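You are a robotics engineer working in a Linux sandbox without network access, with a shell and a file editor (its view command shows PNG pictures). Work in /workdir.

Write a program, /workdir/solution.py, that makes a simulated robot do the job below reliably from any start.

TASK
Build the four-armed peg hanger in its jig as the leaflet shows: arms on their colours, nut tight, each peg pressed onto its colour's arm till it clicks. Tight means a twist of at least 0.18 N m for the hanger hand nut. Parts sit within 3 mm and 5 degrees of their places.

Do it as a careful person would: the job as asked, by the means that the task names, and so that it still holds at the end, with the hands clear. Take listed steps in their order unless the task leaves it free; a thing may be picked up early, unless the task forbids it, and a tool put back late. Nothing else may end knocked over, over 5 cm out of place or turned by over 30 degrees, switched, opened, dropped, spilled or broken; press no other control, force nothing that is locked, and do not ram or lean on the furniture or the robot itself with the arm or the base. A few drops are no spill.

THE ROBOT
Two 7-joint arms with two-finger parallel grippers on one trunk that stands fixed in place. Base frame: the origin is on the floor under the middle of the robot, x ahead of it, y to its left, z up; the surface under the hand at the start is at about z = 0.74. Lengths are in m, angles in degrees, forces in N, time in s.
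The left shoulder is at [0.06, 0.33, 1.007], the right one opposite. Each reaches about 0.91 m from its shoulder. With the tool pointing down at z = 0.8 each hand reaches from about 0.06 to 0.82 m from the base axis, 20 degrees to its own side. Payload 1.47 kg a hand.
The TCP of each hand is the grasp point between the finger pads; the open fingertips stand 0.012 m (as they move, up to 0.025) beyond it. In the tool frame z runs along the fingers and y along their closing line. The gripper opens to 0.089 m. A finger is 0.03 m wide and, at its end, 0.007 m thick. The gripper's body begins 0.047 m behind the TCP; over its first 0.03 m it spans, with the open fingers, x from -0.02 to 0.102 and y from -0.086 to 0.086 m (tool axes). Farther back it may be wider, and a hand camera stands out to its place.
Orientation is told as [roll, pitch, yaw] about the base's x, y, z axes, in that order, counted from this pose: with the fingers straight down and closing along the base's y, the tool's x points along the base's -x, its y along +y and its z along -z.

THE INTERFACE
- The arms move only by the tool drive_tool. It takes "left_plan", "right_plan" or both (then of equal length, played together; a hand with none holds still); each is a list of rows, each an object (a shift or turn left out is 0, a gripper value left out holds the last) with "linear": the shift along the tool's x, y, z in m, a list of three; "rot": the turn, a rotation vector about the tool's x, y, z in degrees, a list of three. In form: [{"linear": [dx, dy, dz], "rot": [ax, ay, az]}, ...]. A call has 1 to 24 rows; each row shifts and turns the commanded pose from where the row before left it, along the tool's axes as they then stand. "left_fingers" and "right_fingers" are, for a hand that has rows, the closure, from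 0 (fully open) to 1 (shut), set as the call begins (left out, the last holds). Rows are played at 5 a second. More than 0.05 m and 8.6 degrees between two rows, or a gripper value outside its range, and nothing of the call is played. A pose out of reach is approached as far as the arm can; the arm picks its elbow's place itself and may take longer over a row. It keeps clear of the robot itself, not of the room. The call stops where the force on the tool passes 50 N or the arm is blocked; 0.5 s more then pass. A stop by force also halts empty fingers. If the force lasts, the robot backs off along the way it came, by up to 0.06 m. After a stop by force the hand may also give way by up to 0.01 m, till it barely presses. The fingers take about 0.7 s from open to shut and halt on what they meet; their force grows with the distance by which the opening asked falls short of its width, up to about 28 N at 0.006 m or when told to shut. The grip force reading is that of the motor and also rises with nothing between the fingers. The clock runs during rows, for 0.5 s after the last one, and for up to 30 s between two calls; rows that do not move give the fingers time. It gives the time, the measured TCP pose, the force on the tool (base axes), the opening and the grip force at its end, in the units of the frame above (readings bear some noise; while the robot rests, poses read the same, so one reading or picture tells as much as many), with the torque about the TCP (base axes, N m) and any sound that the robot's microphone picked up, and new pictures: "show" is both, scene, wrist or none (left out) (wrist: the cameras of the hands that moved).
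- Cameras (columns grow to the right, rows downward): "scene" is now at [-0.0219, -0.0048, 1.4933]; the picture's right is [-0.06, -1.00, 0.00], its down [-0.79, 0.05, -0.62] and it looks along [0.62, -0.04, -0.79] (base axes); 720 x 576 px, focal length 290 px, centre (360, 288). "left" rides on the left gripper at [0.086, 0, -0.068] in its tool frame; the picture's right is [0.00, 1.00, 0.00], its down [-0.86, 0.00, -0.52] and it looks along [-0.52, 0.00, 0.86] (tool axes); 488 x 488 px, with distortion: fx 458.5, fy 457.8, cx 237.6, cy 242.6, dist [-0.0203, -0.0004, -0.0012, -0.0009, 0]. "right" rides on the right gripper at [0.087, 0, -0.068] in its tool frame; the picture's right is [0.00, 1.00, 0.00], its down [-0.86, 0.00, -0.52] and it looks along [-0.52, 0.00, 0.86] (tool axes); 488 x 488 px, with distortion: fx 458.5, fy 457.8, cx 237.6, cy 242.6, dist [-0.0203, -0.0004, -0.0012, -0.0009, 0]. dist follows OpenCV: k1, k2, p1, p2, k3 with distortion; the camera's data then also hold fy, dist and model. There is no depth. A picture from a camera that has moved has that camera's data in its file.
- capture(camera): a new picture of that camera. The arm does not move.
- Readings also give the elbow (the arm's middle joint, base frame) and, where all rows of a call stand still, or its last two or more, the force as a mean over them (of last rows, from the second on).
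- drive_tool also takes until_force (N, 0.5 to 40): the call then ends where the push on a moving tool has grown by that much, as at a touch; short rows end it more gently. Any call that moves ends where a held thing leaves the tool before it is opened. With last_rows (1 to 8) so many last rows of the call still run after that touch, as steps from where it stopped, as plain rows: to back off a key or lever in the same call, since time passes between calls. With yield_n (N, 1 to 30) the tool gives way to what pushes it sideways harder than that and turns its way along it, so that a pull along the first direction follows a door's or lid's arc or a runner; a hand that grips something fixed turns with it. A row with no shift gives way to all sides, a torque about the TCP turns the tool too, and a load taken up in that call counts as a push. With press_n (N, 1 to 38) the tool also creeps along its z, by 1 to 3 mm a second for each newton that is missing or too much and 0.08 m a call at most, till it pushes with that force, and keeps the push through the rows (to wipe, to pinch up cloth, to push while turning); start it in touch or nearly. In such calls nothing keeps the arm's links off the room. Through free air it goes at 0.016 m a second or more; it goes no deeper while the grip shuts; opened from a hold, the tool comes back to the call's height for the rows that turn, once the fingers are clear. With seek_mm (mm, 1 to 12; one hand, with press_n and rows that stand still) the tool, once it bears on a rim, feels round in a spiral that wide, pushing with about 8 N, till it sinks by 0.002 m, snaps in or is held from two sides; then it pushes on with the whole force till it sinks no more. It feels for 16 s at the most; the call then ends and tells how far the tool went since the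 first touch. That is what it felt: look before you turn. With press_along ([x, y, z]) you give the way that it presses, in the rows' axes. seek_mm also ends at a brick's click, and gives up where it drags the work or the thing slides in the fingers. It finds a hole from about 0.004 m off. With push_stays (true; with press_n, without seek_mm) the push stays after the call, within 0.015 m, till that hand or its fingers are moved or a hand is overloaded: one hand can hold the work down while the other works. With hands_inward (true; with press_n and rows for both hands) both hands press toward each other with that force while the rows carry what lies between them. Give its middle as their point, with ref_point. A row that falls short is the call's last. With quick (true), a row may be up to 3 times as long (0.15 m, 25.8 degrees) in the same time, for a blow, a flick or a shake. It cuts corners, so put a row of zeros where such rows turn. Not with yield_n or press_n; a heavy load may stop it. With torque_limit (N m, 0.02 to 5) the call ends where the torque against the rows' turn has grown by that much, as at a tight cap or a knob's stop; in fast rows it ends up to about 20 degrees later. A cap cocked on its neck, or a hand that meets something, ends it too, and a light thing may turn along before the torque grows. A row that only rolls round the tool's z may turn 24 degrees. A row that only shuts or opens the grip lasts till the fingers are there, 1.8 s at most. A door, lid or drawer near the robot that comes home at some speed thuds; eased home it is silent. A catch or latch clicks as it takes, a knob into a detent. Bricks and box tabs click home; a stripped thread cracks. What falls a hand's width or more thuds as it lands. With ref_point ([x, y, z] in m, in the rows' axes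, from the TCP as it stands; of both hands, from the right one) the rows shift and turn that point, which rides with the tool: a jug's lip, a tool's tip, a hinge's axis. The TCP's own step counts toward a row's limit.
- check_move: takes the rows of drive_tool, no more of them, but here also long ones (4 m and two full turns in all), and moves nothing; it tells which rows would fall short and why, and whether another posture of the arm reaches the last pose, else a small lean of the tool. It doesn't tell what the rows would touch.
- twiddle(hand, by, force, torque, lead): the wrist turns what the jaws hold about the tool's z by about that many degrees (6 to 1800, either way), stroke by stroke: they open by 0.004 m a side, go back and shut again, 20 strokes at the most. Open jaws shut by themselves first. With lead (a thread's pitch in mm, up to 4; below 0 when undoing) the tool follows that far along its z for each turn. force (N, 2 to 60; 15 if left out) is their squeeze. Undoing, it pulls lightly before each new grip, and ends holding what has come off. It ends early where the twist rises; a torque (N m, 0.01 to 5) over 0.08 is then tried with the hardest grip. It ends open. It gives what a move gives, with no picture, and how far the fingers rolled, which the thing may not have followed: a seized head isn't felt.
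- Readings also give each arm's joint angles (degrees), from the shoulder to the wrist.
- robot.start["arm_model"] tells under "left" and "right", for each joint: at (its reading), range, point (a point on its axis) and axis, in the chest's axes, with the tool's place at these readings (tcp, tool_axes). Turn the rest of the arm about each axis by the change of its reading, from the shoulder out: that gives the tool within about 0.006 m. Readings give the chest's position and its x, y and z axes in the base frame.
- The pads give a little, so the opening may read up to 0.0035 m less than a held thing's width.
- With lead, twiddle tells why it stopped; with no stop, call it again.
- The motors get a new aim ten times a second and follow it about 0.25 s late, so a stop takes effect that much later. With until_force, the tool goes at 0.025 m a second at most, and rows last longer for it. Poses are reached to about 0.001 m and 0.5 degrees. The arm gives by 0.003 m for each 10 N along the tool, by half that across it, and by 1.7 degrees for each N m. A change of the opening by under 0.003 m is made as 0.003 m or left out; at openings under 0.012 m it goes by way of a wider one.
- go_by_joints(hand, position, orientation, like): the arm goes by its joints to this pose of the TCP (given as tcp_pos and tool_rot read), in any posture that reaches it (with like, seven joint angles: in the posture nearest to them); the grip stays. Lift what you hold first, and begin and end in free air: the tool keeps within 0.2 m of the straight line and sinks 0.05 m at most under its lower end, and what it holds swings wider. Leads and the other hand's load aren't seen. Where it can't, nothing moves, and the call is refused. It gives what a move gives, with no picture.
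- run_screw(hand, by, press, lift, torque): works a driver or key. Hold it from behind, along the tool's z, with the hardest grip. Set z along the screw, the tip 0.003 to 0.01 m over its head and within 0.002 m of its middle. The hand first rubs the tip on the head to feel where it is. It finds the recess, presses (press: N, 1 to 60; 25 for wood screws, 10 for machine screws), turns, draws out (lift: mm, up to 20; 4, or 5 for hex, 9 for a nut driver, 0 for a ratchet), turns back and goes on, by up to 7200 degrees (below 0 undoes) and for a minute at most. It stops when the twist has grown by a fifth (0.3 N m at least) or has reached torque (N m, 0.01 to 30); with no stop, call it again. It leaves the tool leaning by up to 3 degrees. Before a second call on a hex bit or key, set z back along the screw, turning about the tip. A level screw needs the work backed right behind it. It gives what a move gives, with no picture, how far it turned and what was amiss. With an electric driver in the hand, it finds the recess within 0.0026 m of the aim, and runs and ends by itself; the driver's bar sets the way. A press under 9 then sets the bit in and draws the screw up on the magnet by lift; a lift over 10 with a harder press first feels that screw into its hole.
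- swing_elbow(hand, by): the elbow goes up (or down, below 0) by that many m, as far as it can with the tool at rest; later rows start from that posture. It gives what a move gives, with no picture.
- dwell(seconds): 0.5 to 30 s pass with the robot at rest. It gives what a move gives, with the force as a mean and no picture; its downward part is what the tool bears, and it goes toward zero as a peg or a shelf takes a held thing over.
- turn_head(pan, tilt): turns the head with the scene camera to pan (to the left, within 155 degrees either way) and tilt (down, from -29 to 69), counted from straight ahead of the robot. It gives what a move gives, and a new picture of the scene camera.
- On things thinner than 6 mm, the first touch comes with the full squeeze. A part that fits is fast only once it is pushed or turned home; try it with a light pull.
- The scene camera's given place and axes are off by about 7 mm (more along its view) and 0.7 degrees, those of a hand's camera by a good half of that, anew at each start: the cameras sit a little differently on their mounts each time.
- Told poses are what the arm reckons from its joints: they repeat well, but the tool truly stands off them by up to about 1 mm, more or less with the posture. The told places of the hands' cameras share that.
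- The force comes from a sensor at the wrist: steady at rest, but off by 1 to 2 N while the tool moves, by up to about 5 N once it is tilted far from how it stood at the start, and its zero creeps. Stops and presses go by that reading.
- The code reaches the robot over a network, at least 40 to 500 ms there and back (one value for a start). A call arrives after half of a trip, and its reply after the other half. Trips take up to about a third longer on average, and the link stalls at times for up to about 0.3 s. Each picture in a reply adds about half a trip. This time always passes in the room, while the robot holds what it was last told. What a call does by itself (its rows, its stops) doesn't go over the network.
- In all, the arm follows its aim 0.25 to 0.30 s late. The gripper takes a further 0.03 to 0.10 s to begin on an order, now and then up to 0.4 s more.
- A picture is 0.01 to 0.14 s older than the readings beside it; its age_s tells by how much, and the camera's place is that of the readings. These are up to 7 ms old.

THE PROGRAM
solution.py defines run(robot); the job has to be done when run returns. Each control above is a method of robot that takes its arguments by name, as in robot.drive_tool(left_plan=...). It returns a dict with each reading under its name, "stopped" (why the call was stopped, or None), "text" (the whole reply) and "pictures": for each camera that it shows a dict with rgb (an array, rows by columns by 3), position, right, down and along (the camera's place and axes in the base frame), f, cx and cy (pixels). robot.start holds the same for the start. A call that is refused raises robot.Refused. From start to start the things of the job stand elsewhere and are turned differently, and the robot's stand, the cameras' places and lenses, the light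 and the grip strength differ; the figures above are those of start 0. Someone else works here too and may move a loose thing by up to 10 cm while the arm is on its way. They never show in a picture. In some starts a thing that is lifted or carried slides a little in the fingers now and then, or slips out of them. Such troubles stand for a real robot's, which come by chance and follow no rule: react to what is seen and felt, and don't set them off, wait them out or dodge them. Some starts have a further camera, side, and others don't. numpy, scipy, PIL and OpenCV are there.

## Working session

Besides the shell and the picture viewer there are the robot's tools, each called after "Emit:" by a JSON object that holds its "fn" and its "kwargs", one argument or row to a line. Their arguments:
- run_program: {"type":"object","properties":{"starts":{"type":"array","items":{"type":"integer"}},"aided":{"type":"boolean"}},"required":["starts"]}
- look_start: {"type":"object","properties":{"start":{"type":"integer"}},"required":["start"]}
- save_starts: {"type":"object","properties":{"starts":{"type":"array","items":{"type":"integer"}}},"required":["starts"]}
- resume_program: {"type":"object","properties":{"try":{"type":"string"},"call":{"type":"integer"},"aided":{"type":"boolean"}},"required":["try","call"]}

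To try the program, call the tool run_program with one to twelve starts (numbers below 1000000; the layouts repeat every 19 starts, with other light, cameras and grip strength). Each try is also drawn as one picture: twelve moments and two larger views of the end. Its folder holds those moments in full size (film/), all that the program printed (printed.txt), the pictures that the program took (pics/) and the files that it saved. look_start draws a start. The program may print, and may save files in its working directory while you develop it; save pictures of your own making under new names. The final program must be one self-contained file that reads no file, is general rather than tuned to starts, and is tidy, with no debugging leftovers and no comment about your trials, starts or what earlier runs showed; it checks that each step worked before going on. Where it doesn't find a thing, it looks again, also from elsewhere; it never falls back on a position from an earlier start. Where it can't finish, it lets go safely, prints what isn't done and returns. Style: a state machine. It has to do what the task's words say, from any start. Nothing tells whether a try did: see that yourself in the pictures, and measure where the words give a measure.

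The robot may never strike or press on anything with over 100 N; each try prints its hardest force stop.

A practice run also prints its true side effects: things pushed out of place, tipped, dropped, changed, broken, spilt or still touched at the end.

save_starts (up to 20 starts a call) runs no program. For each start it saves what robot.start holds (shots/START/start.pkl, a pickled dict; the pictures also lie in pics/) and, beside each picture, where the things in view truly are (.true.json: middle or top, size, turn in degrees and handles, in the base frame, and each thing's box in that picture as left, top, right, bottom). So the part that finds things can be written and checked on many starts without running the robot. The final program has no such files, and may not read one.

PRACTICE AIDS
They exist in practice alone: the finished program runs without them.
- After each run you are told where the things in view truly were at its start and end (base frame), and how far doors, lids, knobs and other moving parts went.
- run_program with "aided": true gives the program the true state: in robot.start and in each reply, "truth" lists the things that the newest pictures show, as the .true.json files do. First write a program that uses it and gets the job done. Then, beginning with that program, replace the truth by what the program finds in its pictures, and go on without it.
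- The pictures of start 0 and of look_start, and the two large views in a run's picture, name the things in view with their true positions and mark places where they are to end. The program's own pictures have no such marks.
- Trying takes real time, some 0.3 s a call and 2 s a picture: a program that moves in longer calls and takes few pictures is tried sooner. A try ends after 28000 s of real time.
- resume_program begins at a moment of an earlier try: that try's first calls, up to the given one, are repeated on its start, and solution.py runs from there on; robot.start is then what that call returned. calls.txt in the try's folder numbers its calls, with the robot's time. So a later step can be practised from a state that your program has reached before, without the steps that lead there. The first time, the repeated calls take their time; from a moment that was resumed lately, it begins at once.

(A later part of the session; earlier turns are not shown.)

```bash
cd /workdir && sed -n 1,300p src/g_job.py
```

```text
# ---------------------------------------------------------------- the job

OVERVIEW = [(0.08, 0.03), (0.08, 0.27), (-0.12, 0.31)]      # spots to look at, on a hand's own side
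OUTSKIRTS = [(-0.16, 0.0), (0.22, 0.1), (0.2, 0.42), (-0.05, 0.48)]
NEAR, FAR = 0.19, 0.44      # distances to look from
PROBES = np.array([(0, 0), (0, 0), (1.5, 0), (-1.5, 0), (0, 0), (0, 1.3), (0, -1.3), (2.8, 0), (-2.8, 0)]) * MM    # aims after misses
NUT_TORQUE, NUT_PITCH = 0.27, 1.5
ASIDE = 24 * MM
STRAIGHT = 2 * MM       # how far an arm's outer stud may lie off its line
EMPTY = 6 * MM      # shut fingers hold nothing under this opening
ATTEMPTS = 16


class Job:
    """The state machine. Each state is a method that returns the next state, or None at the end."""

    def __init__(self, robot):
        self.hands = [Hand(robot, name) for name in ('right', 'left')]
        self.world = World()
        self.calibrated = False
        self.part = None        # the part being worked on
        self.places = None      # the poses in which it may sit, on its landmark
        self.seat = None        # the one chosen
        self.hand = None        # the hand and the grasp for it
        self.grasp = None
        self.way = None         # along which it is to be pushed
        self.holding = False
        self.unloaded = None    # the force reading before the part touched its seat
        self.trouble = None
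        self.attempts = Counter()
        self.hindrances = Counter()     # how often the fingers met something on their way to a part
        self.misses = Counter()         # how often a part did not go onto its seat
        self.corrections = Counter()    # how often an arm was taken to be straightened

    @property
    def seats(self):
        return self.world.landmark(self.part).pose @ self.places

    @property
    def held(self):
        """The pose of the part in the hand."""
        return self.hand.pose @ inverse(self.grasp.pose)

    def run(self):
        state = self.find_jig
        while state:
            try:
                state = state()
            except TROUBLES as trouble:
                print(f'{self.part or "jig"}: {trouble}')
                self.trouble = trouble
                self.attempts[self.part] += 1
                state = self.recover if self.attempts[self.part] < ATTEMPTS else self.give_up

    # ------------------------------------------------------------ moving and looking

    def travel(self, hand, goal, opening=None, relief=None):
        """Take a hand to a pose in free air, with the other one out of the way."""
        for other in self.hands:
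            if other is not hand and not other.parked:
                self.park(other, relief=relief)
        self.go(hand, goal, opening, relief)

    def go(self, hand, goal, opening=None, relief=None):
        carrying = self.holding and hand is self.hand
        load = apply(inverse(self.grasp.pose), self.part.shape.cloud) if carrying else None
        narrower = opening is not None and opening < hand.opening
        hand.parked = False
        way = route(hand, goal, opening if narrower else hand.opening, relief or self.world.relief(), load)
        for stretch in np.array_split(way, len(way) // 16 + 1):
            hand.move(stretch, rest=1, opening=opening if narrower else None)
            hand.lift_elbow()
        if opening is not None and opening > hand.opening + 2 * MM:
            hand.grip(opening)

    def park(self, hand, aside=0.42, relief=None):
        place = shift(0.37 - hand.jig[0, 3], hand.side * aside, 0.24) @ turn('z', 180) @ DOWN
        self.go(hand, place, relief=relief)
        hand.parked = True

    def views(self, hand, points, distance, count):
        """Pictures of points from several sides."""
        pictures = []
        for pose in viewpoints(hand, np.reshape(points, (-1, 3)), distance, count, self.world.relief(self.part)):
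            self.travel(hand, pose, None if self.holding else FULL_OPENING)
            pictures.append(hand.look())
        return pictures

    def overview(self, hand):
        return [picture for x, y in OVERVIEW for picture in self.views(hand, (x, hand.side * y, BOARD_Z), FAR, 2)]

    def close_views(self, points, count=3):
        middle = points.mean(0)
        some = points[np.linspace(0, len(points) - 1, 12).astype(int)]
        return self.views(self.nearest_hand(middle), some - some.mean(0) + middle, NEAR, count)

    def nearest_hand(self, point):
        return min(self.hands, key=lambda hand: np.linalg.norm(apply(hand.jig, point[None])[0] - hand.shoulder)
                   + 0.06 * hand.parked)

    def inspect(self, part, points):
        """Look closely at what seems to be a part. Tells whether it is one; if so, its pose is taken."""
        pictures = self.close_views(points)
        clumps_seen = self.world.traces(part, pictures, points.mean(0)) if pictures else []
        part.inspected = any(self.world.identify(part, clump, pictures) for clump in clumps_seen[:2])
        return part.inspected

    # ------------------------------------------------------------ states: getting to know the place

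    def find_jig(self):
        """Find the hub from high up."""
        anything = Relief([box((-400, 600), (-700, 700), (0, 70))])
        hand, other = self.hands
        hand.jig = other.jig = shift(0.55, 0, HUB_ABOVE_FLOOR)
        self.park(other, 0.34, anything)
        for y, x in itertools.product((-0.04, 0.08, -0.2), (-0.14, -0.24, -0.05)):
            self.go(hand, shift(x, y, 0.26) @ DOWN, relief=anything)
            found = find_hub(hand.look(), 0)
            if found:
                hub = hand.jig @ found[1]
                hand.jig = other.jig = shift(*hub[:2, 3], HUB_ABOVE_FLOOR) @ turn('z', heading(hub))
                return self.survey
        raise Trouble('the hub is not to be seen')

    def survey(self):
        """Calibrate each hand on the jig, and look over the table with it."""
        world, overview = self.world, []
        for hand in self.hands:
            close = self.views(hand, (0, 0, 0), NEAR, 4)
            self.feel_level(hand)
            far = self.overview(hand)
            hand.learn_mount(close + far)
            hand.white_gain = white_gain(close)
            for picture in close + far:
                picture.develop()
            if not calibrate(hand, close + far):
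                raise Trouble(f'the {hand.name} camera does not agree with the jig')
            overview += far
        self.calibrated = True
        leaflet = find_leaflet(overview)
        world.leaflet = world.leaflet if leaflet is None else leaflet
        world.take_stock(overview)
        return self.next_step

    def feel_level(self, hand):
        """Touch a post's top with the fingertips, which fixes the jig's height."""
        opening = 6 * MM
        post = turn('z', hand.side * 135) @ shift(0.15, 0, fingertip(opening)) @ DOWN
        self.travel(hand, raised(post, 25 * MM), opening)
        hand.look()
        for depth, back in ((45 * MM, 4 * MM), (33 * MM, 25 * MM)):
            if not hand.touch(raised(hand.aimed, -depth), 2):
                raise Trouble('the post is not there')
            hand.jig = raised(hand.jig, hand.pose[2, 3] - fingertip(hand.opening))
            hand.move([raised(post, back)])

    def take_stock(self):
        """Look over the whole table again, as things may have been moved."""
        self.world.take_stock([picture for hand in self.hands for picture in self.overview(hand)])
        return self.next_step

    # ------------------------------------------------------------ states: choosing and finding a part

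    def next_step(self):
        """Choose the next part and its seats, in the leaflet's order."""
        world = self.world
        loose = [part for part in world.parts if part.seat is None]
        if not loose:
            return self.realign
        first = loose[0]
        alike = [part for part in loose if part.shape is first.shape and (part.shape is ARM or part.colour == first.colour)]
        missing = [part for part in alike if part.pose is None]
        if missing:
            self.part = missing[0]
            return self.search
        if first.shape is ARM:
            self.part = self.choose_arm(alike)
            seats = arm_seat(self.part.colour)[None]
        elif first.shape is PEG:
            self.part, seats = self.choose_peg(alike)
        else:
            self.part = first
            height = ARM_TOP if first is world.plate else PLATE_TOP
            seats = np.array([shift(z=height) @ turn('z', yaw) for yaw in range(0, 360, 30)])
        self.places = inverse(world.landmark(self.part).pose) @ seats
        return self.plan if self.part.inspected else self.examine

    def choose_arm(self, arms):
        """The arm that lies nearest to the seats of the others, so that none of them comes to lie over it."""
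        def clearance(arm):
            lines = [apply(arm_seat(other.colour), ARM.cloud[::9]) for other in arms if other is not arm]
            return min((np.linalg.norm(line[:, :2] - arm.pose[:2, 3], axis=1).min() for line in lines), default=0)
        return min(arms, key=lambda arm: clearance(arm) + (lean(arm.pose) > 60))

    def choose_peg(self, pegs):
        """The peg for the next free stud, out of the easiest way to share the studs among the pegs.

        The studs are taken from the hub outward, unless the hand has to lean far over the inner ones to reach the last.
        """
        arm = self.world.arms[pegs[0].colour]
        seats = [np.array([arm.pose @ shift(x * MM, 0, ARM_TOP) @ turn('z', yaw) for yaw in (0, 180)]) for x in STUDS]
        steep = np.array([grasp.pose for grasp in GRASPS[PEG] if lean(grasp.pose) > 155])
        if min(hand.strain(seats[-1][:, None] @ steep).min() for hand in self.hands) > 1:
            seats.reverse()
        seats = [seat for seat in seats if all(gap(seat[0], peg.pose)[0] > 15 * MM for peg in self.world.pegs_on(arm))]
        costs = []
        for peg in pegs:
            relief = self.world.relief(peg)
            options = pick_options(self.hands, peg, relief)
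            costs.append([getattr(direct_option(peg, options, seat, relief), 'cost', 30 if options else 60) for seat in seats])
        order = min(itertools.permutations(range(len(pegs))),
                    key=lambda order: sum(costs[peg][stud] * 0.99 ** stud for stud, peg in enumerate(order)))
        return pegs[order[0]], seats[0]

    def examine(self):
        """Measure the part from close by."""
        part = self.part
        if self.inspect(part, apply(part.pose, part.shape.cloud)):
            return self.plan
        raise Lost('it is not where it was')

    def search(self):
        """Look for a part: around where it was last, then all over the table."""
        part, world, pictures, tried = self.part, self.world, [], []
        spots = [(x, hand.side * y) for spots in (OVERVIEW, OUTSKIRTS) for hand in self.hands for x, y in spots]
        spots.sort(key=lambda spot: np.linalg.norm(spot - part.last_seen[:2]))
        for spot in [part.last_seen[:2]] + spots:
            target = np.r_[spot, BOARD_Z]
            pictures += self.views(self.nearest_hand(target), target, FAR, 3)
            world.read_rack(pictures)
            if part.pose is not None:
                return self.next_step
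            for clump in world.traces(part, pictures)[:3]:
                if all(np.linalg.norm(clump.mean(0) - place) > 20 * MM for place in tried):
                    tried.append(clump.mean(0))
                    if self.inspect(part, clump):
                        return self.next_step
        self.attempts[part] += ATTEMPTS // 2
        raise Trouble('it is not to be found')

    # ------------------------------------------------------------ states: moving a part

    def plan(self):
        """Choose the hand and the grasp: straight to the seat if possible, else by way of the board."""
        part, relief = self.part, self.world.relief(self.part)
        options = pick_options(self.hands, part, relief)
        cramped = not options or self.attempts[part] < ATTEMPTS // 2 and (options[0].cost > DARING or self.hindrances[part] > 1)
        shove = cramped and (part.shape is not PEG or lean(part.pose) > 45) and best_shove(self.hands, part, relief)
        if shove:
            self.hand, self.grasp, self.way = shove
            return self.shove
        best = direct_option(part, options, self.seats, relief)
        if options and (best is None or best.cost > options[0].cost + 12):
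            stops = stopovers(self.hands, part, self.seats, relief)
            ways = [option._replace(cost=option.cost + 6 + best_stopover(option.hand, option.grasp, *stops, relief)[0])
                    for option in options[:60]]
            best = min(ways + [best] * bool(best), key=lambda option: option.cost)
        if best is None or best.cost == np.inf:
            raise Lost('no grasp reaches it')
        _, self.hand, self.grasp = best
        return self.pick

    def shove(self):
        """Push the part a little way over the table, to where it can be gripped."""
        part, hand = self.part, self.hand
        self.sight_part()
        self.reach()
        hand.touch(frame(self.way + PUSH_GAP * unit(self.way)) @ hand.aimed, 4, 2 * MM)
        hand.move([backed(hand.aimed)], rest=1)
        part.pose, part.inspected = frame(self.way) @ part.pose, False
        self.hindrances[part] = 0
        return self.once_more()

    def once_more(self):
        self.attempts[self.part] += 1
        return self.examine if self.attempts[self.part] < ATTEMPTS else self.give_up

    def pick(self):
        """Grip the part and lift it."""
        part, hand, grasp = self.part, self.hand, self.grasp
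        self.sight_part()
        self.reach()
        self.close()
        error = step_between(part.pose @ grasp.pose, hand.pose) * (1, 0, 1, 0, 1, 0)
        grasp = grasp._replace(pose=grasp.pose @ nudge(error))
        self.grasp = rolled(grasp, hand.opening) if grasp.askew else grasp
        self.holding = True
        part.forget()
        if hand.touch(raised(hand.aimed, 14 * MM), 12, 5 * MM):
            self.let_go()
            raise Lost('it is caught')
        hand.move([raised(hand.aimed, 20 * MM)], rest=1)
        self.check_hold(hand.look())
        return self.deliver

    def sight_part(self):
        """Go to just above the part and check its place from there."""
        part, hand = self.part, self.hand
```

```bash
cd /workdir && sed -n 300,600p src/g_job.py
```

```text
        part, hand = self.part, self.hand
        self.travel(hand, backed(part.pose @ self.grasp.pose), self.grasp.opening)
        fit = self.world.measure(part, part.pose, part.doubt, [hand.look()])
        if fit.support < 0.5 or fit.count < 20 or gap(fit.pose, part.pose)[0] > 5 * MM:
            raise Lost('it is not where it was')
        part.pose = fit.pose

    def reach(self):
        """Go the last stretch to the part."""
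        hand, goal = self.hand, self.part.pose @ self.grasp.pose
        hand.move([backed(goal, 22 * MM)], rest=1)
        hand.settle(backed(goal, 22 * MM), 0.6 * MM)
        if not hand.touch(goal, 5):
            hand.settle(goal, 0.5 * MM)
        elif gap(hand.pose, goal)[0] > (2.5 + 1.5 * min(2, self.hindrances[self.part])) * MM:
            self.hindrances[self.part] += 1
            raise Lost('the fingers met something on the way to it')

    def close(self):
        """Shut the fingers, and see by their opening that they hold the part."""
        hand, grasp = self.hand, self.grasp
        hand.grip(0)
        if not (8 * MM if grasp.askew else grasp.width - 3.5 * MM) < hand.opening < grasp.width + 2.5 * MM:
            hand.grip(grasp.opening)
            raise Lost('the fingers did not close on it')

    def check_hold(self, picture):
        """See how the part sits between the fingers. Tells how far it has moved there."""
        part, hand = self.part, self.hand
        if hand.opening < EMPTY:
            raise Dropped('the fingers are empty')
        guess, roll = picture.tool @ inverse(self.grasp.pose), 10 if self.grasp.askew else 0.4
        pads = picture.tool @ shift(z=fingertip(hand.opening) - 8 * MM)
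        sideways = 1.5 + 4 * abs(picture.tool[2, 0]) if part.shape is PEG else 4
        steady = self.world.measure(part, guess, spread((0.3, 1, 0.3), (roll, 0.4, 0.5)), [picture], axes=pads)
        slid = self.world.measure(part, guess, spread((sideways, 1, 5), (roll, 8, 0.5)), [picture], axes=pads,
                                  reaches=(24, 14, 8, 4, 2))
        unsure = part.shape is PEG and gap(guess, slid.pose)[0] < 2.2 * MM
        fit = slid if slid.support > steady.support + 0.12 and not unsure else steady
        if fit.support < 0.45:
            return 0.0
        self.grasp = self.grasp._replace(pose=inverse(fit.pose) @ picture.tool)
        return gap(guess, fit.pose)[0]

    def deliver(self):
        """Carry the part to just over its seat, if the grasp allows, and see part and seat in one picture.

        A peg is held a little aside for that, as it does not stand out against its arm.
        """
        part, hand, world = self.part, self.hand, self.world
        for _ in range(4):
            cost, seat = best_seat(hand, part, self.grasp, self.seats, world.relief())
            if cost == np.inf:
                break
            overs = [seat @ shift(0, side * ASIDE * (part.shape is PEG), part.shape.entry + 8 * MM) @ self.grasp.pose
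                     for side in (1, -1)]
            self.travel(hand, max(overs, key=lambda pose: hand.posture(pose).spare))
            picture = hand.look()
            if self.check_hold(picture) < 1.5 * MM:
                self.seat = self.sight_seat(seat, picture)
                return self.insert
        return self.set_down

    def sight_seat(self, seat, picture):
        """A seat where a picture shows it, going by the thing that the held part is to be put on."""
        part, world = self.part, self.world
        mark, held = world.landmark(part), picture.tool @ inverse(self.grasp.pose)
        place, blinds = inverse(mark.pose) @ seat, [(part.colour, apply(held, block)) for block in part.shape.blocks]
        if part.shape is PEG:
            if not world.follow(mark, [picture], blinds) and not self.misses[part]:
                raise self.miss('its arm is not where it was')
            return mark.pose @ place
        fit = world.measure(mark, mark.pose, spread((2, 2, 0.1), (0.1, 0.1, 2)), [picture], blinds, reaches=(10, 5, 2))
        return fit.pose @ place if fit.support > 0.7 and fit.count > 25 else seat

    def set_down(self):
        """Lay the part on a free spot of the board, to take it anew."""
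        self.lay_aside()
        return self.once_more()

    def lay_aside(self):
        part, hand, relief = self.part, self.hand, self.world.relief()
        cost, pose = best_stopover(hand, self.grasp, *stopovers(self.hands, part, self.seats, relief), relief)
        if cost == np.inf:
            raise Trouble('there is no place to lay it down')
        self.travel(hand, raised(pose, 20 * MM) @ self.grasp.pose)
        self.check_hold(hand.look())
        hand.move([raised(pose, 8 * MM) @ self.grasp.pose])
        if hand.touch(raised(hand.aimed, -15 * MM), 2, 2 * MM) and lean(pose) > 10:
            hand.move([raised(hand.aimed, 2 * MM)])
        self.leave()
        start, opening = hand.aimed, hand.opening
        for step in range(1, SLIP_STEPS + 1):
            hand.drive([slipped(start, step)], rest=1, opening=opening + step * SLIP_OPENING)
        self.draw_back()

    def leave(self):
        """Note that the held part stays where it is."""
        part = self.part
        part.pose, part.doubt, part.inspected = self.held, spread(1.5, 3), False
        self.holding = False

    def let_go(self):
        self.leave()
        self.open_up(RELEASE_OPENING)

    def open_up(self, extra):
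        self.hand.grip(self.hand.opening + extra)
        self.draw_back()

    def draw_back(self):
        hand = self.hand
        hand.move([backed(hand.aimed, 14 * MM)], row_shift=7 * MM)
        hand.move([backed(hand.aimed, APPROACH - 14 * MM)], rest=1)

    # ------------------------------------------------------------ states: fitting a part

    def height(self):
        """How far the held part is over its seat."""
        return self.held[2, 3] - self.seat[2, 3]

    def miss(self, what):
        self.misses[self.part] += 1
        return Trouble(what)

    def insert(self):
        """Lower the part onto its pins, bolt or stud."""
        part, hand = self.part, self.hand
        probe = shift(*PROBES[self.misses[part] % len(PROBES)], part.shape.entry + 2 * MM)
        over = self.seat @ probe @ self.grasp.pose
        hand.move([over], rest=1)
        hand.settle(over, 0.3 * MM)
        hand.clicked, self.unloaded = False, hand.force
        hand.touch(raised(hand.aimed, -part.shape.entry - 8 * MM), 4, 2.5 * MM)
        if part.shape is PEG:
            return self.press_home
        if part.shape is NUT:
            return self.tighten
        if self.height() > 2 * MM:
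            raise self.miss('it does not go down')
        self.let_go()
        return self.verify

    def press_home(self):
        """Press the peg until it clicks. One that does not click but holds against a light pull is looked at."""
        part, hand = self.part, self.hand
        if self.height() > 1.5 * MM:
            hand.press(self.held, self.height() + 3 * MM, 18 if self.misses[part] < 4 else 30, self.unloaded)
        if hand.clicked:
            self.holding, part.pose, part.seat = False, self.seat, self.seat
            if np.linalg.norm(self.seat[:2, 3]) > ARM_RADIUS + np.mean(STUDS[1:]) * MM:
                return self.straighten
            self.open_up(RELEASE_OPENING)
            return self.next_step
        if hand.touch(raised(hand.aimed, 12 * MM), 8):
            self.let_go()
            return self.verify
        raise self.miss('it does not click')

    def straighten(self):
        """Lead an arm by its outer peg to both ends of the play that the hub has in the jig, and back to the middle.

        An arm that is askew on the hub slips into line at one of the ends.
        """
        hand, start = self.hand, self.hand.pose
        x, y = (turn('z', -SEATS[self.part.colour]) @ self.held)[:2, 3]
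        for angle in (HUB_PLAY, -HUB_PLAY, 0):
            goal = turn('z', angle - np.degrees(np.arctan2(y, x))) @ start
            if not hand.touch(goal, 5, 1.5 * MM):
                hand.settle(goal)
        self.open_up(SPARE_OPENING)
        return self.next_step

    def tighten(self):
        """Run the nut down until it takes the torque."""
        part, hand = self.part, self.hand
        hand.drive([raised(hand.aimed, -2.5 * MM)])
        self.holding, part.pose, part.doubt = False, self.seat, spread(1.5, 3)
        for _ in range(4):
            hand.call('twiddle', hand=hand.name, by=1800, force=15, torque=NUT_TORQUE, lead=NUT_PITCH)
            tight = 'rose to the torque' in hand.reply['text']
            if tight:
                break
        hand.move([backed(hand.aimed)], rest=1)
        if not tight:
            raise Lost('it does not get tight')
        return self.verify

    def verify(self):
        """See that the part sits as it should."""
        part = self.part
        pictures = [self.hand.look()]
        for _ in range(2):
            fit = self.world.measure(part, self.seat, spread((2, 2, 0.5), (0.3, 0.3, 3)), pictures)
            distance, angle = gap(self.seat, fit.pose)
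            if fit.support > 0.7 and fit.count > 25 and distance < 2.5 * MM and (angle < 1.5 or part.shape is not ARM):
                part.seat = self.seat
                part.pose = level(fit.pose, self.seat[2, 3])
                return self.next_step
            pictures = self.close_views(apply(self.seat, part.shape.cloud))
        raise Lost('it does not sit right')

    def realign(self):
        """Measure anew where the jig stands and how the arms lie on it, as both give to a push."""
        world = self.world
        pictures = self.views(self.hand, (0, 0, 0), FAR, 3)
        fit = world.measure(world.posts, np.eye(4), spread((8, 8, 0.3), (0.1, 0.1, 2)), pictures, reaches=(14, 8, 4, 2))
        if fit.support > 0.5 and fit.count > 120:
            for hand in self.hands:
                hand.jig = hand.jig @ level(fit.pose, 0)
            for picture in pictures:
                picture.develop()
        for arm in world.arms.values():
            if arm.seat is not None:
                world.follow(arm, pictures)
        return self.deliver if self.holding else self.review

    def review(self):
        """See that the arms lie on their lines; if they do not, take the worst one by an outer peg."""
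        askew = [arm for arm in self.world.arms.values() if off_line(arm) > STRAIGHT and self.corrections[arm] < 3]
        if not askew:
            return self.withdraw
        arm = max(askew, key=off_line)
        self.corrections[arm] += 1
        for peg in self.world.pegs_on(arm)[:0:-1]:
            for option in pick_options(self.hands, peg, self.world.relief(peg)):
                if is_square(option.grasp) and option.cost < DARING:
                    self.part, self.hand, self.grasp = peg, option.hand, option.grasp
                    self.travel(self.hand, backed(peg.pose @ self.grasp.pose), self.grasp.opening)
                    self.reach()
                    self.close()
                    return self.straighten
        return self.review

    # ------------------------------------------------------------ states: trouble, and the end

    def recover(self):
        """Back away, drop what is no longer known, and go on from there."""
        part, trouble, self.trouble = self.part, self.trouble, None
        if self.holding and (isinstance(trouble, Dropped) or self.hand.opening < EMPTY):
            self.holding = False
            part.last_seen = self.held[:3, 3]
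        elif isinstance(trouble, Lost) and part.seat is None:
            if not part.inspected:
                part.forget()
            part.inspected = False
        for hand in self.hands:
            if not self.holding and hand.reading('grip_force') > 10:
                hand.grip(hand.opening + RELEASE_OPENING)
            if hand.pose[2, 3] < 0.12:
                hand.drive([raised(hand.aimed, 25 * MM) if self.holding else backed(hand.aimed, 30 * MM)], row_shift=10 * MM)
        if not self.calibrated:
            return self.find_jig
        if self.holding:
            return {1: self.realign, 4: self.set_down}.get(self.misses[part], self.deliver)
        return self.take_stock if self.attempts[part] % 4 == 0 else self.next_step

    def give_up(self):
        """Put down what is held: on a free spot, or else on whatever is under it."""
        for put_down in (self.lay_aside, self.lower):
            try:
                if self.holding:
                    put_down()
            except TROUBLES as trouble:
                print(f'{self.part}: {trouble}')
        return self.withdraw

    def lower(self):
        self.hand.touch(raised(self.hand.aimed, TABLE_Z - self.hand.aimed[2, 3]), 3, 10 * MM)
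        self.let_go()

    def withdraw(self):
        """Take the hands clear and tell what is not done."""
        for hand in self.hands:
            try:
                if not hand.parked:
                    self.park(hand)
            except TROUBLES as trouble:
                print(trouble)
        undone = [str(part) for part in self.world.parts if part.seat is None]
        print('Not fitted: ' + ', '.join(undone) if undone else 'The hanger is built.')
        return None


def run(robot):
    Job(robot).run()
```

```bash
cd /workdir && cat src/c_robot.py src/d_scene.py
```

```text
# ---------------------------------------------------------------- the robot

FULL_OPENING = 89 * MM
UPPER_ARM, FOREARM, FOREARM_KINK, WRIST_OFFSET, TOOL_LENGTH = 0.2977, 0.3512, np.radians(12.75), 0.076, 0.247
ROW_SHIFT, ROW_TURN, CALL_ROWS = 0.045, 8.2, 24
PRESS_STEP, PRESS_STEPS, PRESS_FORCE = 4 * MM, 16, 44
PUSH_GIVE, SIDE_GIVE = 0.45 * MM, 0.2 * MM      # by how much the arm gives for each newton
OWN_SIDE = (-0.21, 0.5)     # how far a hand may go to its side of the jig's middle: clear of the other, over the table

# spare reach (m), the wrist's bend and the last joint's turn (degrees), and the elbow's height over the shoulder
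Posture = namedtuple('Posture', 'spare bend twist elbow')


class Trouble(Exception):
    """A step did not go as it should."""


class Lost(Trouble):
    """The part is not as it was thought to be."""


class Dropped(Trouble):
    """The held part is no longer in the hand."""


TROUBLES = (Trouble, ValueError, IndexError, cv2.error)     # a fit to a poor picture may break down, too


def fingertip(opening):
    """How far the fingertips stand beyond the TCP."""
    return np.sqrt(0.055 ** 2 - (opening / 2 - 0.009) ** 2) - 0.030


def finger_pieces(opening):
    inner, tip = opening / 2 / MM, fingertip(opening) / MM
    return [np.concatenate([box((-half, half), (side * inner, side * (inner + thick)), [tip - up]) for half, up in outline])
            for side in (1, -1) for thick, outline in ((7, [(16, 0), (16, 14)]), (13, [(11, 7.5), (16, 13), (16, 40)]))]


def knuckle_pieces(opening):
    inner, tip = opening / 2 / MM, fingertip(opening) / MM
    wide = 57 + 0.7 * inner
    return [np.concatenate([box((-half, half), [side * y], [z]) for y, z in outline])
            for side in (1, -1) for half, outline in (
                (15, [(inner, tip - 40), (inner + 13, tip - 40), (inner + 31, tip - 57), (inner + 5, tip - 70)]),
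                (9, [(inner + 29, tip - 54), (wide, -39), (wide, -48), (52, -70), (20, -55)]))]


BODY = [np.concatenate([box((-24, 24), (-52, 52), [-46]), box((-38, 38), (-46, 46), [-150])]),
        box((-57, -30), (-17, 17), (-120, -78)), box((66, 104), (-20, 20), (-98, -47)),
        box((24, 66), (-8, 8), (-125, -47)), lathe([(54, -150), (54, -290)], sides=12)]


class Hand:
    """One arm: where its tool is, what it can reach, and its moves, all in the jig's frame."""

    def __init__(self, robot, name):
        self.robot, self.name = robot, name
        self.side = 1 if name == 'left' else -1
        self.reply = robot.start
        self.shoulder = np.add(robot.start['chest position'], robot.start['arm_model'][name]['point'][0])
        self.jig = np.eye(4)            # the jig in the base frame, as this arm reckons it
        self.mount = np.eye(4)          # the true camera in the told camera's frame
        self.told_mount = np.eye(4)     # the told camera in the tool's frame
        self.offset = np.zeros(6)       # tool as told by the camera's data, less tool as told by the readings
        self.white_gain = np.ones(3)
        self.aim = self.told()
        self.clicked = False
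        self.parked = False
        self.learn_mount([Picture(robot.start['pictures'][name], self)])

    def learn_mount(self, pictures):
        mounts = np.array([inverse(picture.told_tool) @ picture.told for picture in pictures])
        self.told_mount = frame(mounts[:, :3, 3].mean(0), Rotation.from_matrix(mounts[:, :3, :3]).mean().as_matrix())

    def reading(self, name):
        return self.reply[f'{self.name}_{name}']

    def told(self):
        rotation = Rotation.from_euler('xyz', self.reading('tool_rot'), degrees=True).as_matrix()
        return frame(self.reading('tcp_pos'), rotation) @ DOWN

    def corrected(self, pose, sign):
        rotation = Rotation.from_rotvec(sign * self.offset[3:]).as_matrix() @ pose[:3, :3]
        return frame(pose[:3, 3] + sign * self.offset[:3], rotation)

    @property
    def pose(self):
        return inverse(self.jig) @ self.corrected(self.told(), 1)

    @property
    def aimed(self):
        return inverse(self.jig) @ self.corrected(self.aim, 1)

    @property
    def opening(self):
        return self.reading('grip_width')

    @property
    def force(self):
        return self.reading('force') @ self.jig[:3, :3]

    @property
    def camera(self):
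        """The true camera in the tool's frame."""
        return self.told_mount @ self.mount

    def posture(self, poses):
        """How the arm stands at poses, with its elbow up."""
        poses = self.jig @ poses
        x, z = poses[..., :3, 0], poses[..., :3, 2]
        flange = poses[..., :3, 3] - TOOL_LENGTH * z - self.shoulder
        forearm = unit(flange * (1, 1, 0))
        for _ in range(5):
            outward = unit(forearm - dot(forearm, z)[..., None] * z)
            wrist = flange - WRIST_OFFSET * outward
            span = np.linalg.norm(wrist, axis=-1)
            fold = np.arccos(np.clip((span ** 2 + FOREARM ** 2 - UPPER_ARM ** 2) / (2 * span * FOREARM), -1, 1))
            rise = (np.arcsin(wrist[..., 2] / span) - fold - FOREARM_KINK)[..., None]
            forearm = np.cos(rise) * unit(wrist * (1, 1, 0)) + np.sin(rise) * (0, 0, 1)
        bend = np.degrees(np.arccos(np.clip(dot(forearm, z), -1, 1)))
        twist = np.degrees(np.arctan2(dot(np.cross(outward, x), z), dot(outward, x)))
        elbow = wrist[..., 2] - FOREARM * np.sin(rise[..., 0] + FOREARM_KINK)
        return Posture(np.minimum(UPPER_ARM + FOREARM - span, span - 0.2), bend, twist, elbow)

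    def strain(self, poses):
        """0 for an easy pose, growing toward the arm's limits, infinite beyond them."""
        spare, bend, twist, _ = self.posture(poses)
        tool, flange = self.side * poses[..., 1, 3], self.side * (poses[..., 1, 3] - TOOL_LENGTH * poses[..., 1, 2])
        inmost, outmost = np.minimum(tool, flange), np.maximum(tool, flange)
        nearness = [1 - spare / 0.04, 2 - spare / 0.006, (35 - bend) / 15, (abs(twist) - 140) / 25, 0.7 * inmost / OWN_SIDE[0]]
        cost = 2 * (np.clip(nearness, 0, None) ** 2).sum(0)
        within = (spare > 0.006) & (bend > 18) & (bend < 150) & (abs(twist) < 165)
        return np.where(within & (inmost > OWN_SIDE[0]) & (outmost < OWN_SIDE[1]), cost, np.inf)

    def call(self, control, **arguments):
        """Make a call that moves this hand, take in its readings and keep track of the commanded pose."""
        try:
            self.reply = getattr(self.robot, control)(**arguments)
        except self.robot.Refused as refusal:
            self.aim = self.told()
            raise Trouble(f'a move was refused: {refusal}')
        heard = ' '.join(line for line in self.reply['text'].splitlines() if line.startswith('heard'))
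        self.clicked |= 'snap' in heard or 'click' in heard
        stopped = self.reply['stopped']
        distance, angle = gap(self.aim, self.told())
        if stopped:
            self.aim = self.told()
        elif np.linalg.norm(self.reading('force')) < 3:
            self.aim = self.told() if distance > 6 * MM or angle > 3 or control == 'twiddle' else \
                self.aim @ nudge(0.35 * step_between(self.aim, self.told()))
        if stopped and 'left the tool' in stopped:
            raise Dropped('it left the fingers')
        return stopped

    def drive(self, poses, row_shift=ROW_SHIFT, rest=0, opening=None, **options):
        """Go through poses in straight steps, then rest for some rows. Tells why it stopped, or None."""
        aims = [self.aim]
        for pose in poses:
            start, goal = aims[-1], self.corrected(self.jig @ pose, -1)
            distance, angle = gap(start, goal)
            count = int(max(distance / row_shift, angle / ROW_TURN)) + 1
            step = step_between(start, goal)
            aims += [start @ nudge(step * (index + 1) / count) for index in range(count)]
        aims += [aims[-1]] * rest
        if opening is not None:
            options[f'{self.name}_fingers'] = float(np.clip(1 - opening / FULL_OPENING, 0, 1))
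        for first in range(0, len(aims) - 1, CALL_ROWS):
            part = aims[first:first + CALL_ROWS + 1]
            steps = [step_between(a, b).round(7) for a, b in zip(part, part[1:])]
            rows = [{'linear': step[:3].tolist(), 'rot': np.degrees(step[3:]).tolist()} for step in steps]
            self.aim = part[-1]
            stopped = self.call('drive_tool', **{f'{self.name}_plan': rows}, **options)
            if stopped:
                return stopped
        return None

    def move(self, poses, **options):
        """Go through poses in free air."""
        stopped = self.drive(poses, **options)
        if stopped or gap(self.pose, poses[-1])[0] > 12 * MM:
            raise Trouble(f'the {self.name} hand did not get where it was sent: {stopped}')

    def touch(self, goal, force, row_shift=4 * MM):
        """Go straight toward a pose until the tool meets a force. Tells whether it did."""
        start = self.aim
        way = unit(self.jig[:3, :3] @ (goal - self.aimed)[:3, 3])
        if not self.drive([goal], row_shift=row_shift, until_force=force):
            return False
        self.aim = frame(way * dot(way, (self.told() - start)[:3, 3])) @ start
        return True

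    def press(self, held, depth, first_force, unloaded):
        """Push a thing, whose pose is held, straight down step by step until it clicks; then ease off.

        It gets more than first_force only as it sinks, and goes no further than depth. The arm gives sideways and
        tilts under load, so each step also works off the tilt, the side force, and the drift along the thing's y.
        """
        start, tip, across, sideways = self.pose, held[:3, 3], held[:3, 1], np.zeros(3)
        for _ in range(PRESS_STEPS):
            moved = self.pose @ inverse(start)
            load, drift = self.force - unloaded, (moved @ held - held)[:3, 3]
            force = np.interp(-drift[2], (0.5 * MM, 2 * MM), (first_force, PRESS_FORCE))
            if self.clicked or load[2] > force or -drift[2] > depth:
                break
            sideways = 0.4 * sideways + (SIDE_GIVE * load - 0.7 * dot(drift, across) * across) * (1, 1, 0)
            down = min(PRESS_STEP, (force - load[2]) * PUSH_GIVE + MM)
            step = nudge(np.r_[sideways - (0, 0, down), -0.8 * Rotation.from_matrix(moved[:3, :3]).as_rotvec()])
            if self.drive([frame(tip) @ step @ frame(-tip) @ self.aimed], rest=2):
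                break
            tip = tip + step[:3, 3]
        self.drive([raised(self.pose, 0.5 * MM)], row_shift=8 * MM, rest=2)

    def lift_elbow(self):
        """Bring the elbow back up if it has swung out to the side."""
        sunk = self.shoulder[2] + self.posture(self.pose).elbow - self.reading('elbow')[2]
        if sunk > 0.025:
            self.call('swing_elbow', hand=self.name, by=round(float(sunk), 3))

    def grip(self, opening):
        self.drive([], rest=2, opening=opening)

    def settle(self, goal, tolerance=0.4 * MM):
        """Work off what is left of a move's error."""
        for attempt in range(4):
            distance, angle = gap(self.pose, goal)
            if distance < tolerance * (1 + attempt / 3) and angle < 0.3 + 0.05 * attempt:
                return
            error = step_between(self.pose, goal)
            self.drive([self.aimed @ nudge(0.6 * error) if attempt else goal], rest=1)

    def sweep(self, start, goal):
        """Poses along a straight move whose turn keeps the last joint inside its range."""
        tilt = swing(start[:3, 2], goal[:3, 2])
        tilted = frame(rotation=Rotation.from_rotvec(tilt).as_matrix() @ start[:3, :3])
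        short = heading(inverse(tilted) @ goal)
        wanted = self.posture(goal).twist - self.posture(start).twist
        roll = short + 360 * np.round((wanted - short) / 360)
        distance = np.linalg.norm(goal[:3, 3] - start[:3, 3])
        count = int(max(distance / ROW_SHIFT, np.hypot(roll, np.degrees(np.linalg.norm(tilt))) / ROW_TURN)) + 1
        return [frame(start[:3, 3] + share * (goal[:3, 3] - start[:3, 3]),
                      Rotation.from_rotvec(share * tilt).as_matrix() @ start[:3, :3]) @ turn('z', share * roll)
                for share in np.arange(1, count + 1) / count]

    def look(self):
        """A new picture from this hand's camera."""
        picture = Picture(self.robot.capture(camera=self.name)['pictures'][self.name], self)
        tool, told = picture.told @ inverse(self.told_mount), self.told()
        offset = np.r_[tool[:3, 3] - told[:3, 3], Rotation.from_matrix(tool[:3, :3] @ told[:3, :3].T).as_rotvec()]
        if np.linalg.norm(offset[:3]) < 5 * MM:
            self.offset = offset
        return picture


# ---------------------------------------------------------------- the room that the hands have

CELL = 2 * MM
CRUISE = 30 * MM        # the least height of the TCP on longer ways
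AREA_FROM, AREA_TO = np.array([-0.36, -0.66]), np.array([0.52, 0.66])


class Relief:
    """The highest thing over each spot of the table."""

    def __init__(self, pieces):
        heights = np.full(np.rint((AREA_TO - AREA_FROM) / CELL).astype(int), TABLE_Z, np.float32)
        for piece in sorted(pieces, key=lambda piece: piece[:, 2].max()):
            outline = cv2.convexHull(np.rint((piece[:, 1::-1] - AREA_FROM[::-1]) / CELL * 16).astype(np.int32))
            cv2.fillConvexPoly(heights, outline, float(piece[:, 2].max()), shift=4)
        self.heights = heights
        self.grown = {}

    @staticmethod
    def cells(points):
        limit = np.rint((AREA_TO - AREA_FROM) / CELL) - 1
        return tuple(np.moveaxis(np.clip(np.rint((points[..., :2] - AREA_FROM) / CELL), 0, limit).astype(int), -1, 0))

    def add(self, points):
        np.maximum.at(self.heights, self.cells(points), points[:, 2])
        self.grown = {}

    def under(self, points, margin):
        """The greatest height within a margin of each point."""
        radius = int(round(margin / CELL))
        if radius not in self.grown:
            disc = cv2.getStructuringElement(cv2.MORPH_ELLIPSE, (2 * radius + 1,) * 2)
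            self.grown[radius] = cv2.dilate(self.heights, disc)
        return self.grown[radius][self.cells(points)]

    def room(self, poses, points, margin):
        """How far each pose could sink before one of its points meets something."""
        poses = np.reshape(poses, (-1, 4, 4)).astype(np.float32)
        room = []
        for first in range(0, len(poses), 200):
            placed = apply(poses[first:first + 200], points.astype(np.float32))
            room.append((placed[..., 2] - self.under(placed, margin)).min(-1))
        return np.concatenate(room) if room else np.zeros(0)


class Gripper:
    """Points on the gripper's surface at one opening."""
    made = {}
    body = surface_points(BODY, 13 * MM)

    def __new__(cls, opening):
        key = int(round(opening / (2 * MM)))
        if key not in cls.made:
            cls.made[key] = gripper = super().__new__(cls)
            gripper.fingers = surface_points(finger_pieces(2 * MM * key), 5 * MM)
            gripper.knuckles = surface_points(knuckle_pieces(2 * MM * key), 7 * MM)
        return cls.made[key]

    def room(self, relief, poses, extra=0.0):
        """How far each pose could sink and still keep a safe distance from everything."""
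        return np.min([relief.room(poses, self.fingers, 2 * MM + extra) - 1.5 * MM,
                       relief.room(poses, self.knuckles, 6 * MM + extra) - 4 * MM,
                       relief.room(poses, self.body, 10 * MM + extra) - 6 * MM], 0)


def viewpoints(hand, points, distance, count, relief):
    """Reachable, free tool poses from which the camera sees points from different sides, in a handy order."""
    tilts = [(0, 0), (12, 0), (-12, 0), (24, 0), (-24, 0), (36, 0), (-36, 0), (0, 12), (0, -12), (0, 24), (0, -24)]
    poses = np.array([turn('z', yaw) @ DOWN @ turn('yx', tilt) for yaw in range(0, 360, 15) for tilt in tilts])
    cameras = poses @ hand.camera
    looks = cameras[:, :3, 2]
    eyes = points.mean(0) - distance * looks
    poses[:, :3, 3] = eyes - cameras[:, :3, 3]
    sight = points[:, None] + (eyes[:, None, None] - points[:, None]) * np.linspace(0.1, 0.9, 40)[:, None]
    blocked = (relief.under(sight, 0) > sight[..., 2]).any(-1).mean(-1)
    slant = np.degrees(np.arccos(-looks[:, 2]))
    costs = hand.strain(poses) + ((180 - lean(poses)) / 24) ** 2 + 5 * blocked + np.clip(slant - 40, 0, None) / 4
    costs[Gripper(FULL_OPENING).room(relief, poses, 10 * MM) < 10 * MM] = np.inf
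    twists = hand.posture(poses).twist - hand.posture(hand.pose).twist
    chosen, ranks = [], costs + abs(twists) / 150
    while len(chosen) < count and ranks.min() < np.inf:
        chosen.append(ranks.argmin())
        apart = np.degrees(np.arccos(np.clip(looks @ looks[chosen].T, -1, 1))).min(1)
        ranks = np.where(apart > 12, costs - np.minimum(apart, 48) / 10, np.inf)
    chosen.sort(key=lambda index: twists[index])
    return poses[chosen[::-1] if chosen and abs(twists[chosen[-1]]) < abs(twists[chosen[0]]) else chosen]


def route(hand, goal, opening, relief, load=None):
    """Poses that lead to a goal: up as far as need be, across, and down. load holds a carried part's points."""
    start, gripper = hand.aimed, Gripper(opening)
    shoulder = apply(inverse(hand.jig), hand.shoulder[None])[0]

    def within_reach(pose):
        inward = unit((shoulder - pose[:3, 3]) * (1, 1, 0))
        return frame(1.1 * max(0.0, 6 * MM - hand.posture(pose).spare) * inward) @ pose

    def room(poses):
        room = gripper.room(relief, poses, 6 * MM)
        return room if load is None else np.minimum(room, relief.room(poses, load, 10 * MM))

    best = None
    lowest = CRUISE if gap(start, goal)[0] > 40 * MM else -np.inf
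    for upright in (False, True):
        for height in np.arange(max(min(start[2, 3], goal[2, 3]), lowest), 0.4, 0.015):
            corners = [raised(pose, max(0.0, height - pose[2, 3])) for pose in (start, goal)]
            if upright:
                corners[1:1] = [frame(pose[:3, 3], Rotation.from_rotvec(swing(pose[:3, 2], -np.eye(3)[2])).as_matrix()
                                      @ pose[:3, :3]) for pose in corners]
            corners = [within_reach(pose) for pose in corners]
            across = [corners[0]] + [pose for a, b in zip(corners, corners[1:]) for pose in hand.sweep(a, b)]
            between = [a @ nudge(step_between(a, b) * share) for a, b in zip(across, across[1:]) for share in (1 / 3, 2 / 3)]
            if room(np.array(across + between)).min() > 6 * MM:
                spare, bend, twist, _ = hand.posture(np.array(across))
                fault = max(0, 15 - bend.min()) + max(0, abs(twist).max() - 170) + max(0, -spare.min() / MM)
                if best is None or fault < best[0]:
                    best = fault, across + [goal]
                break
        if best and best[0] == 0:
            break
    if best is None:
        raise Trouble('no free way')
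    path = [start] + best[1]
    return [b for a, b in zip(path, path[1:]) if max(gap(a, b)) > 1e-6] or [goal]
```

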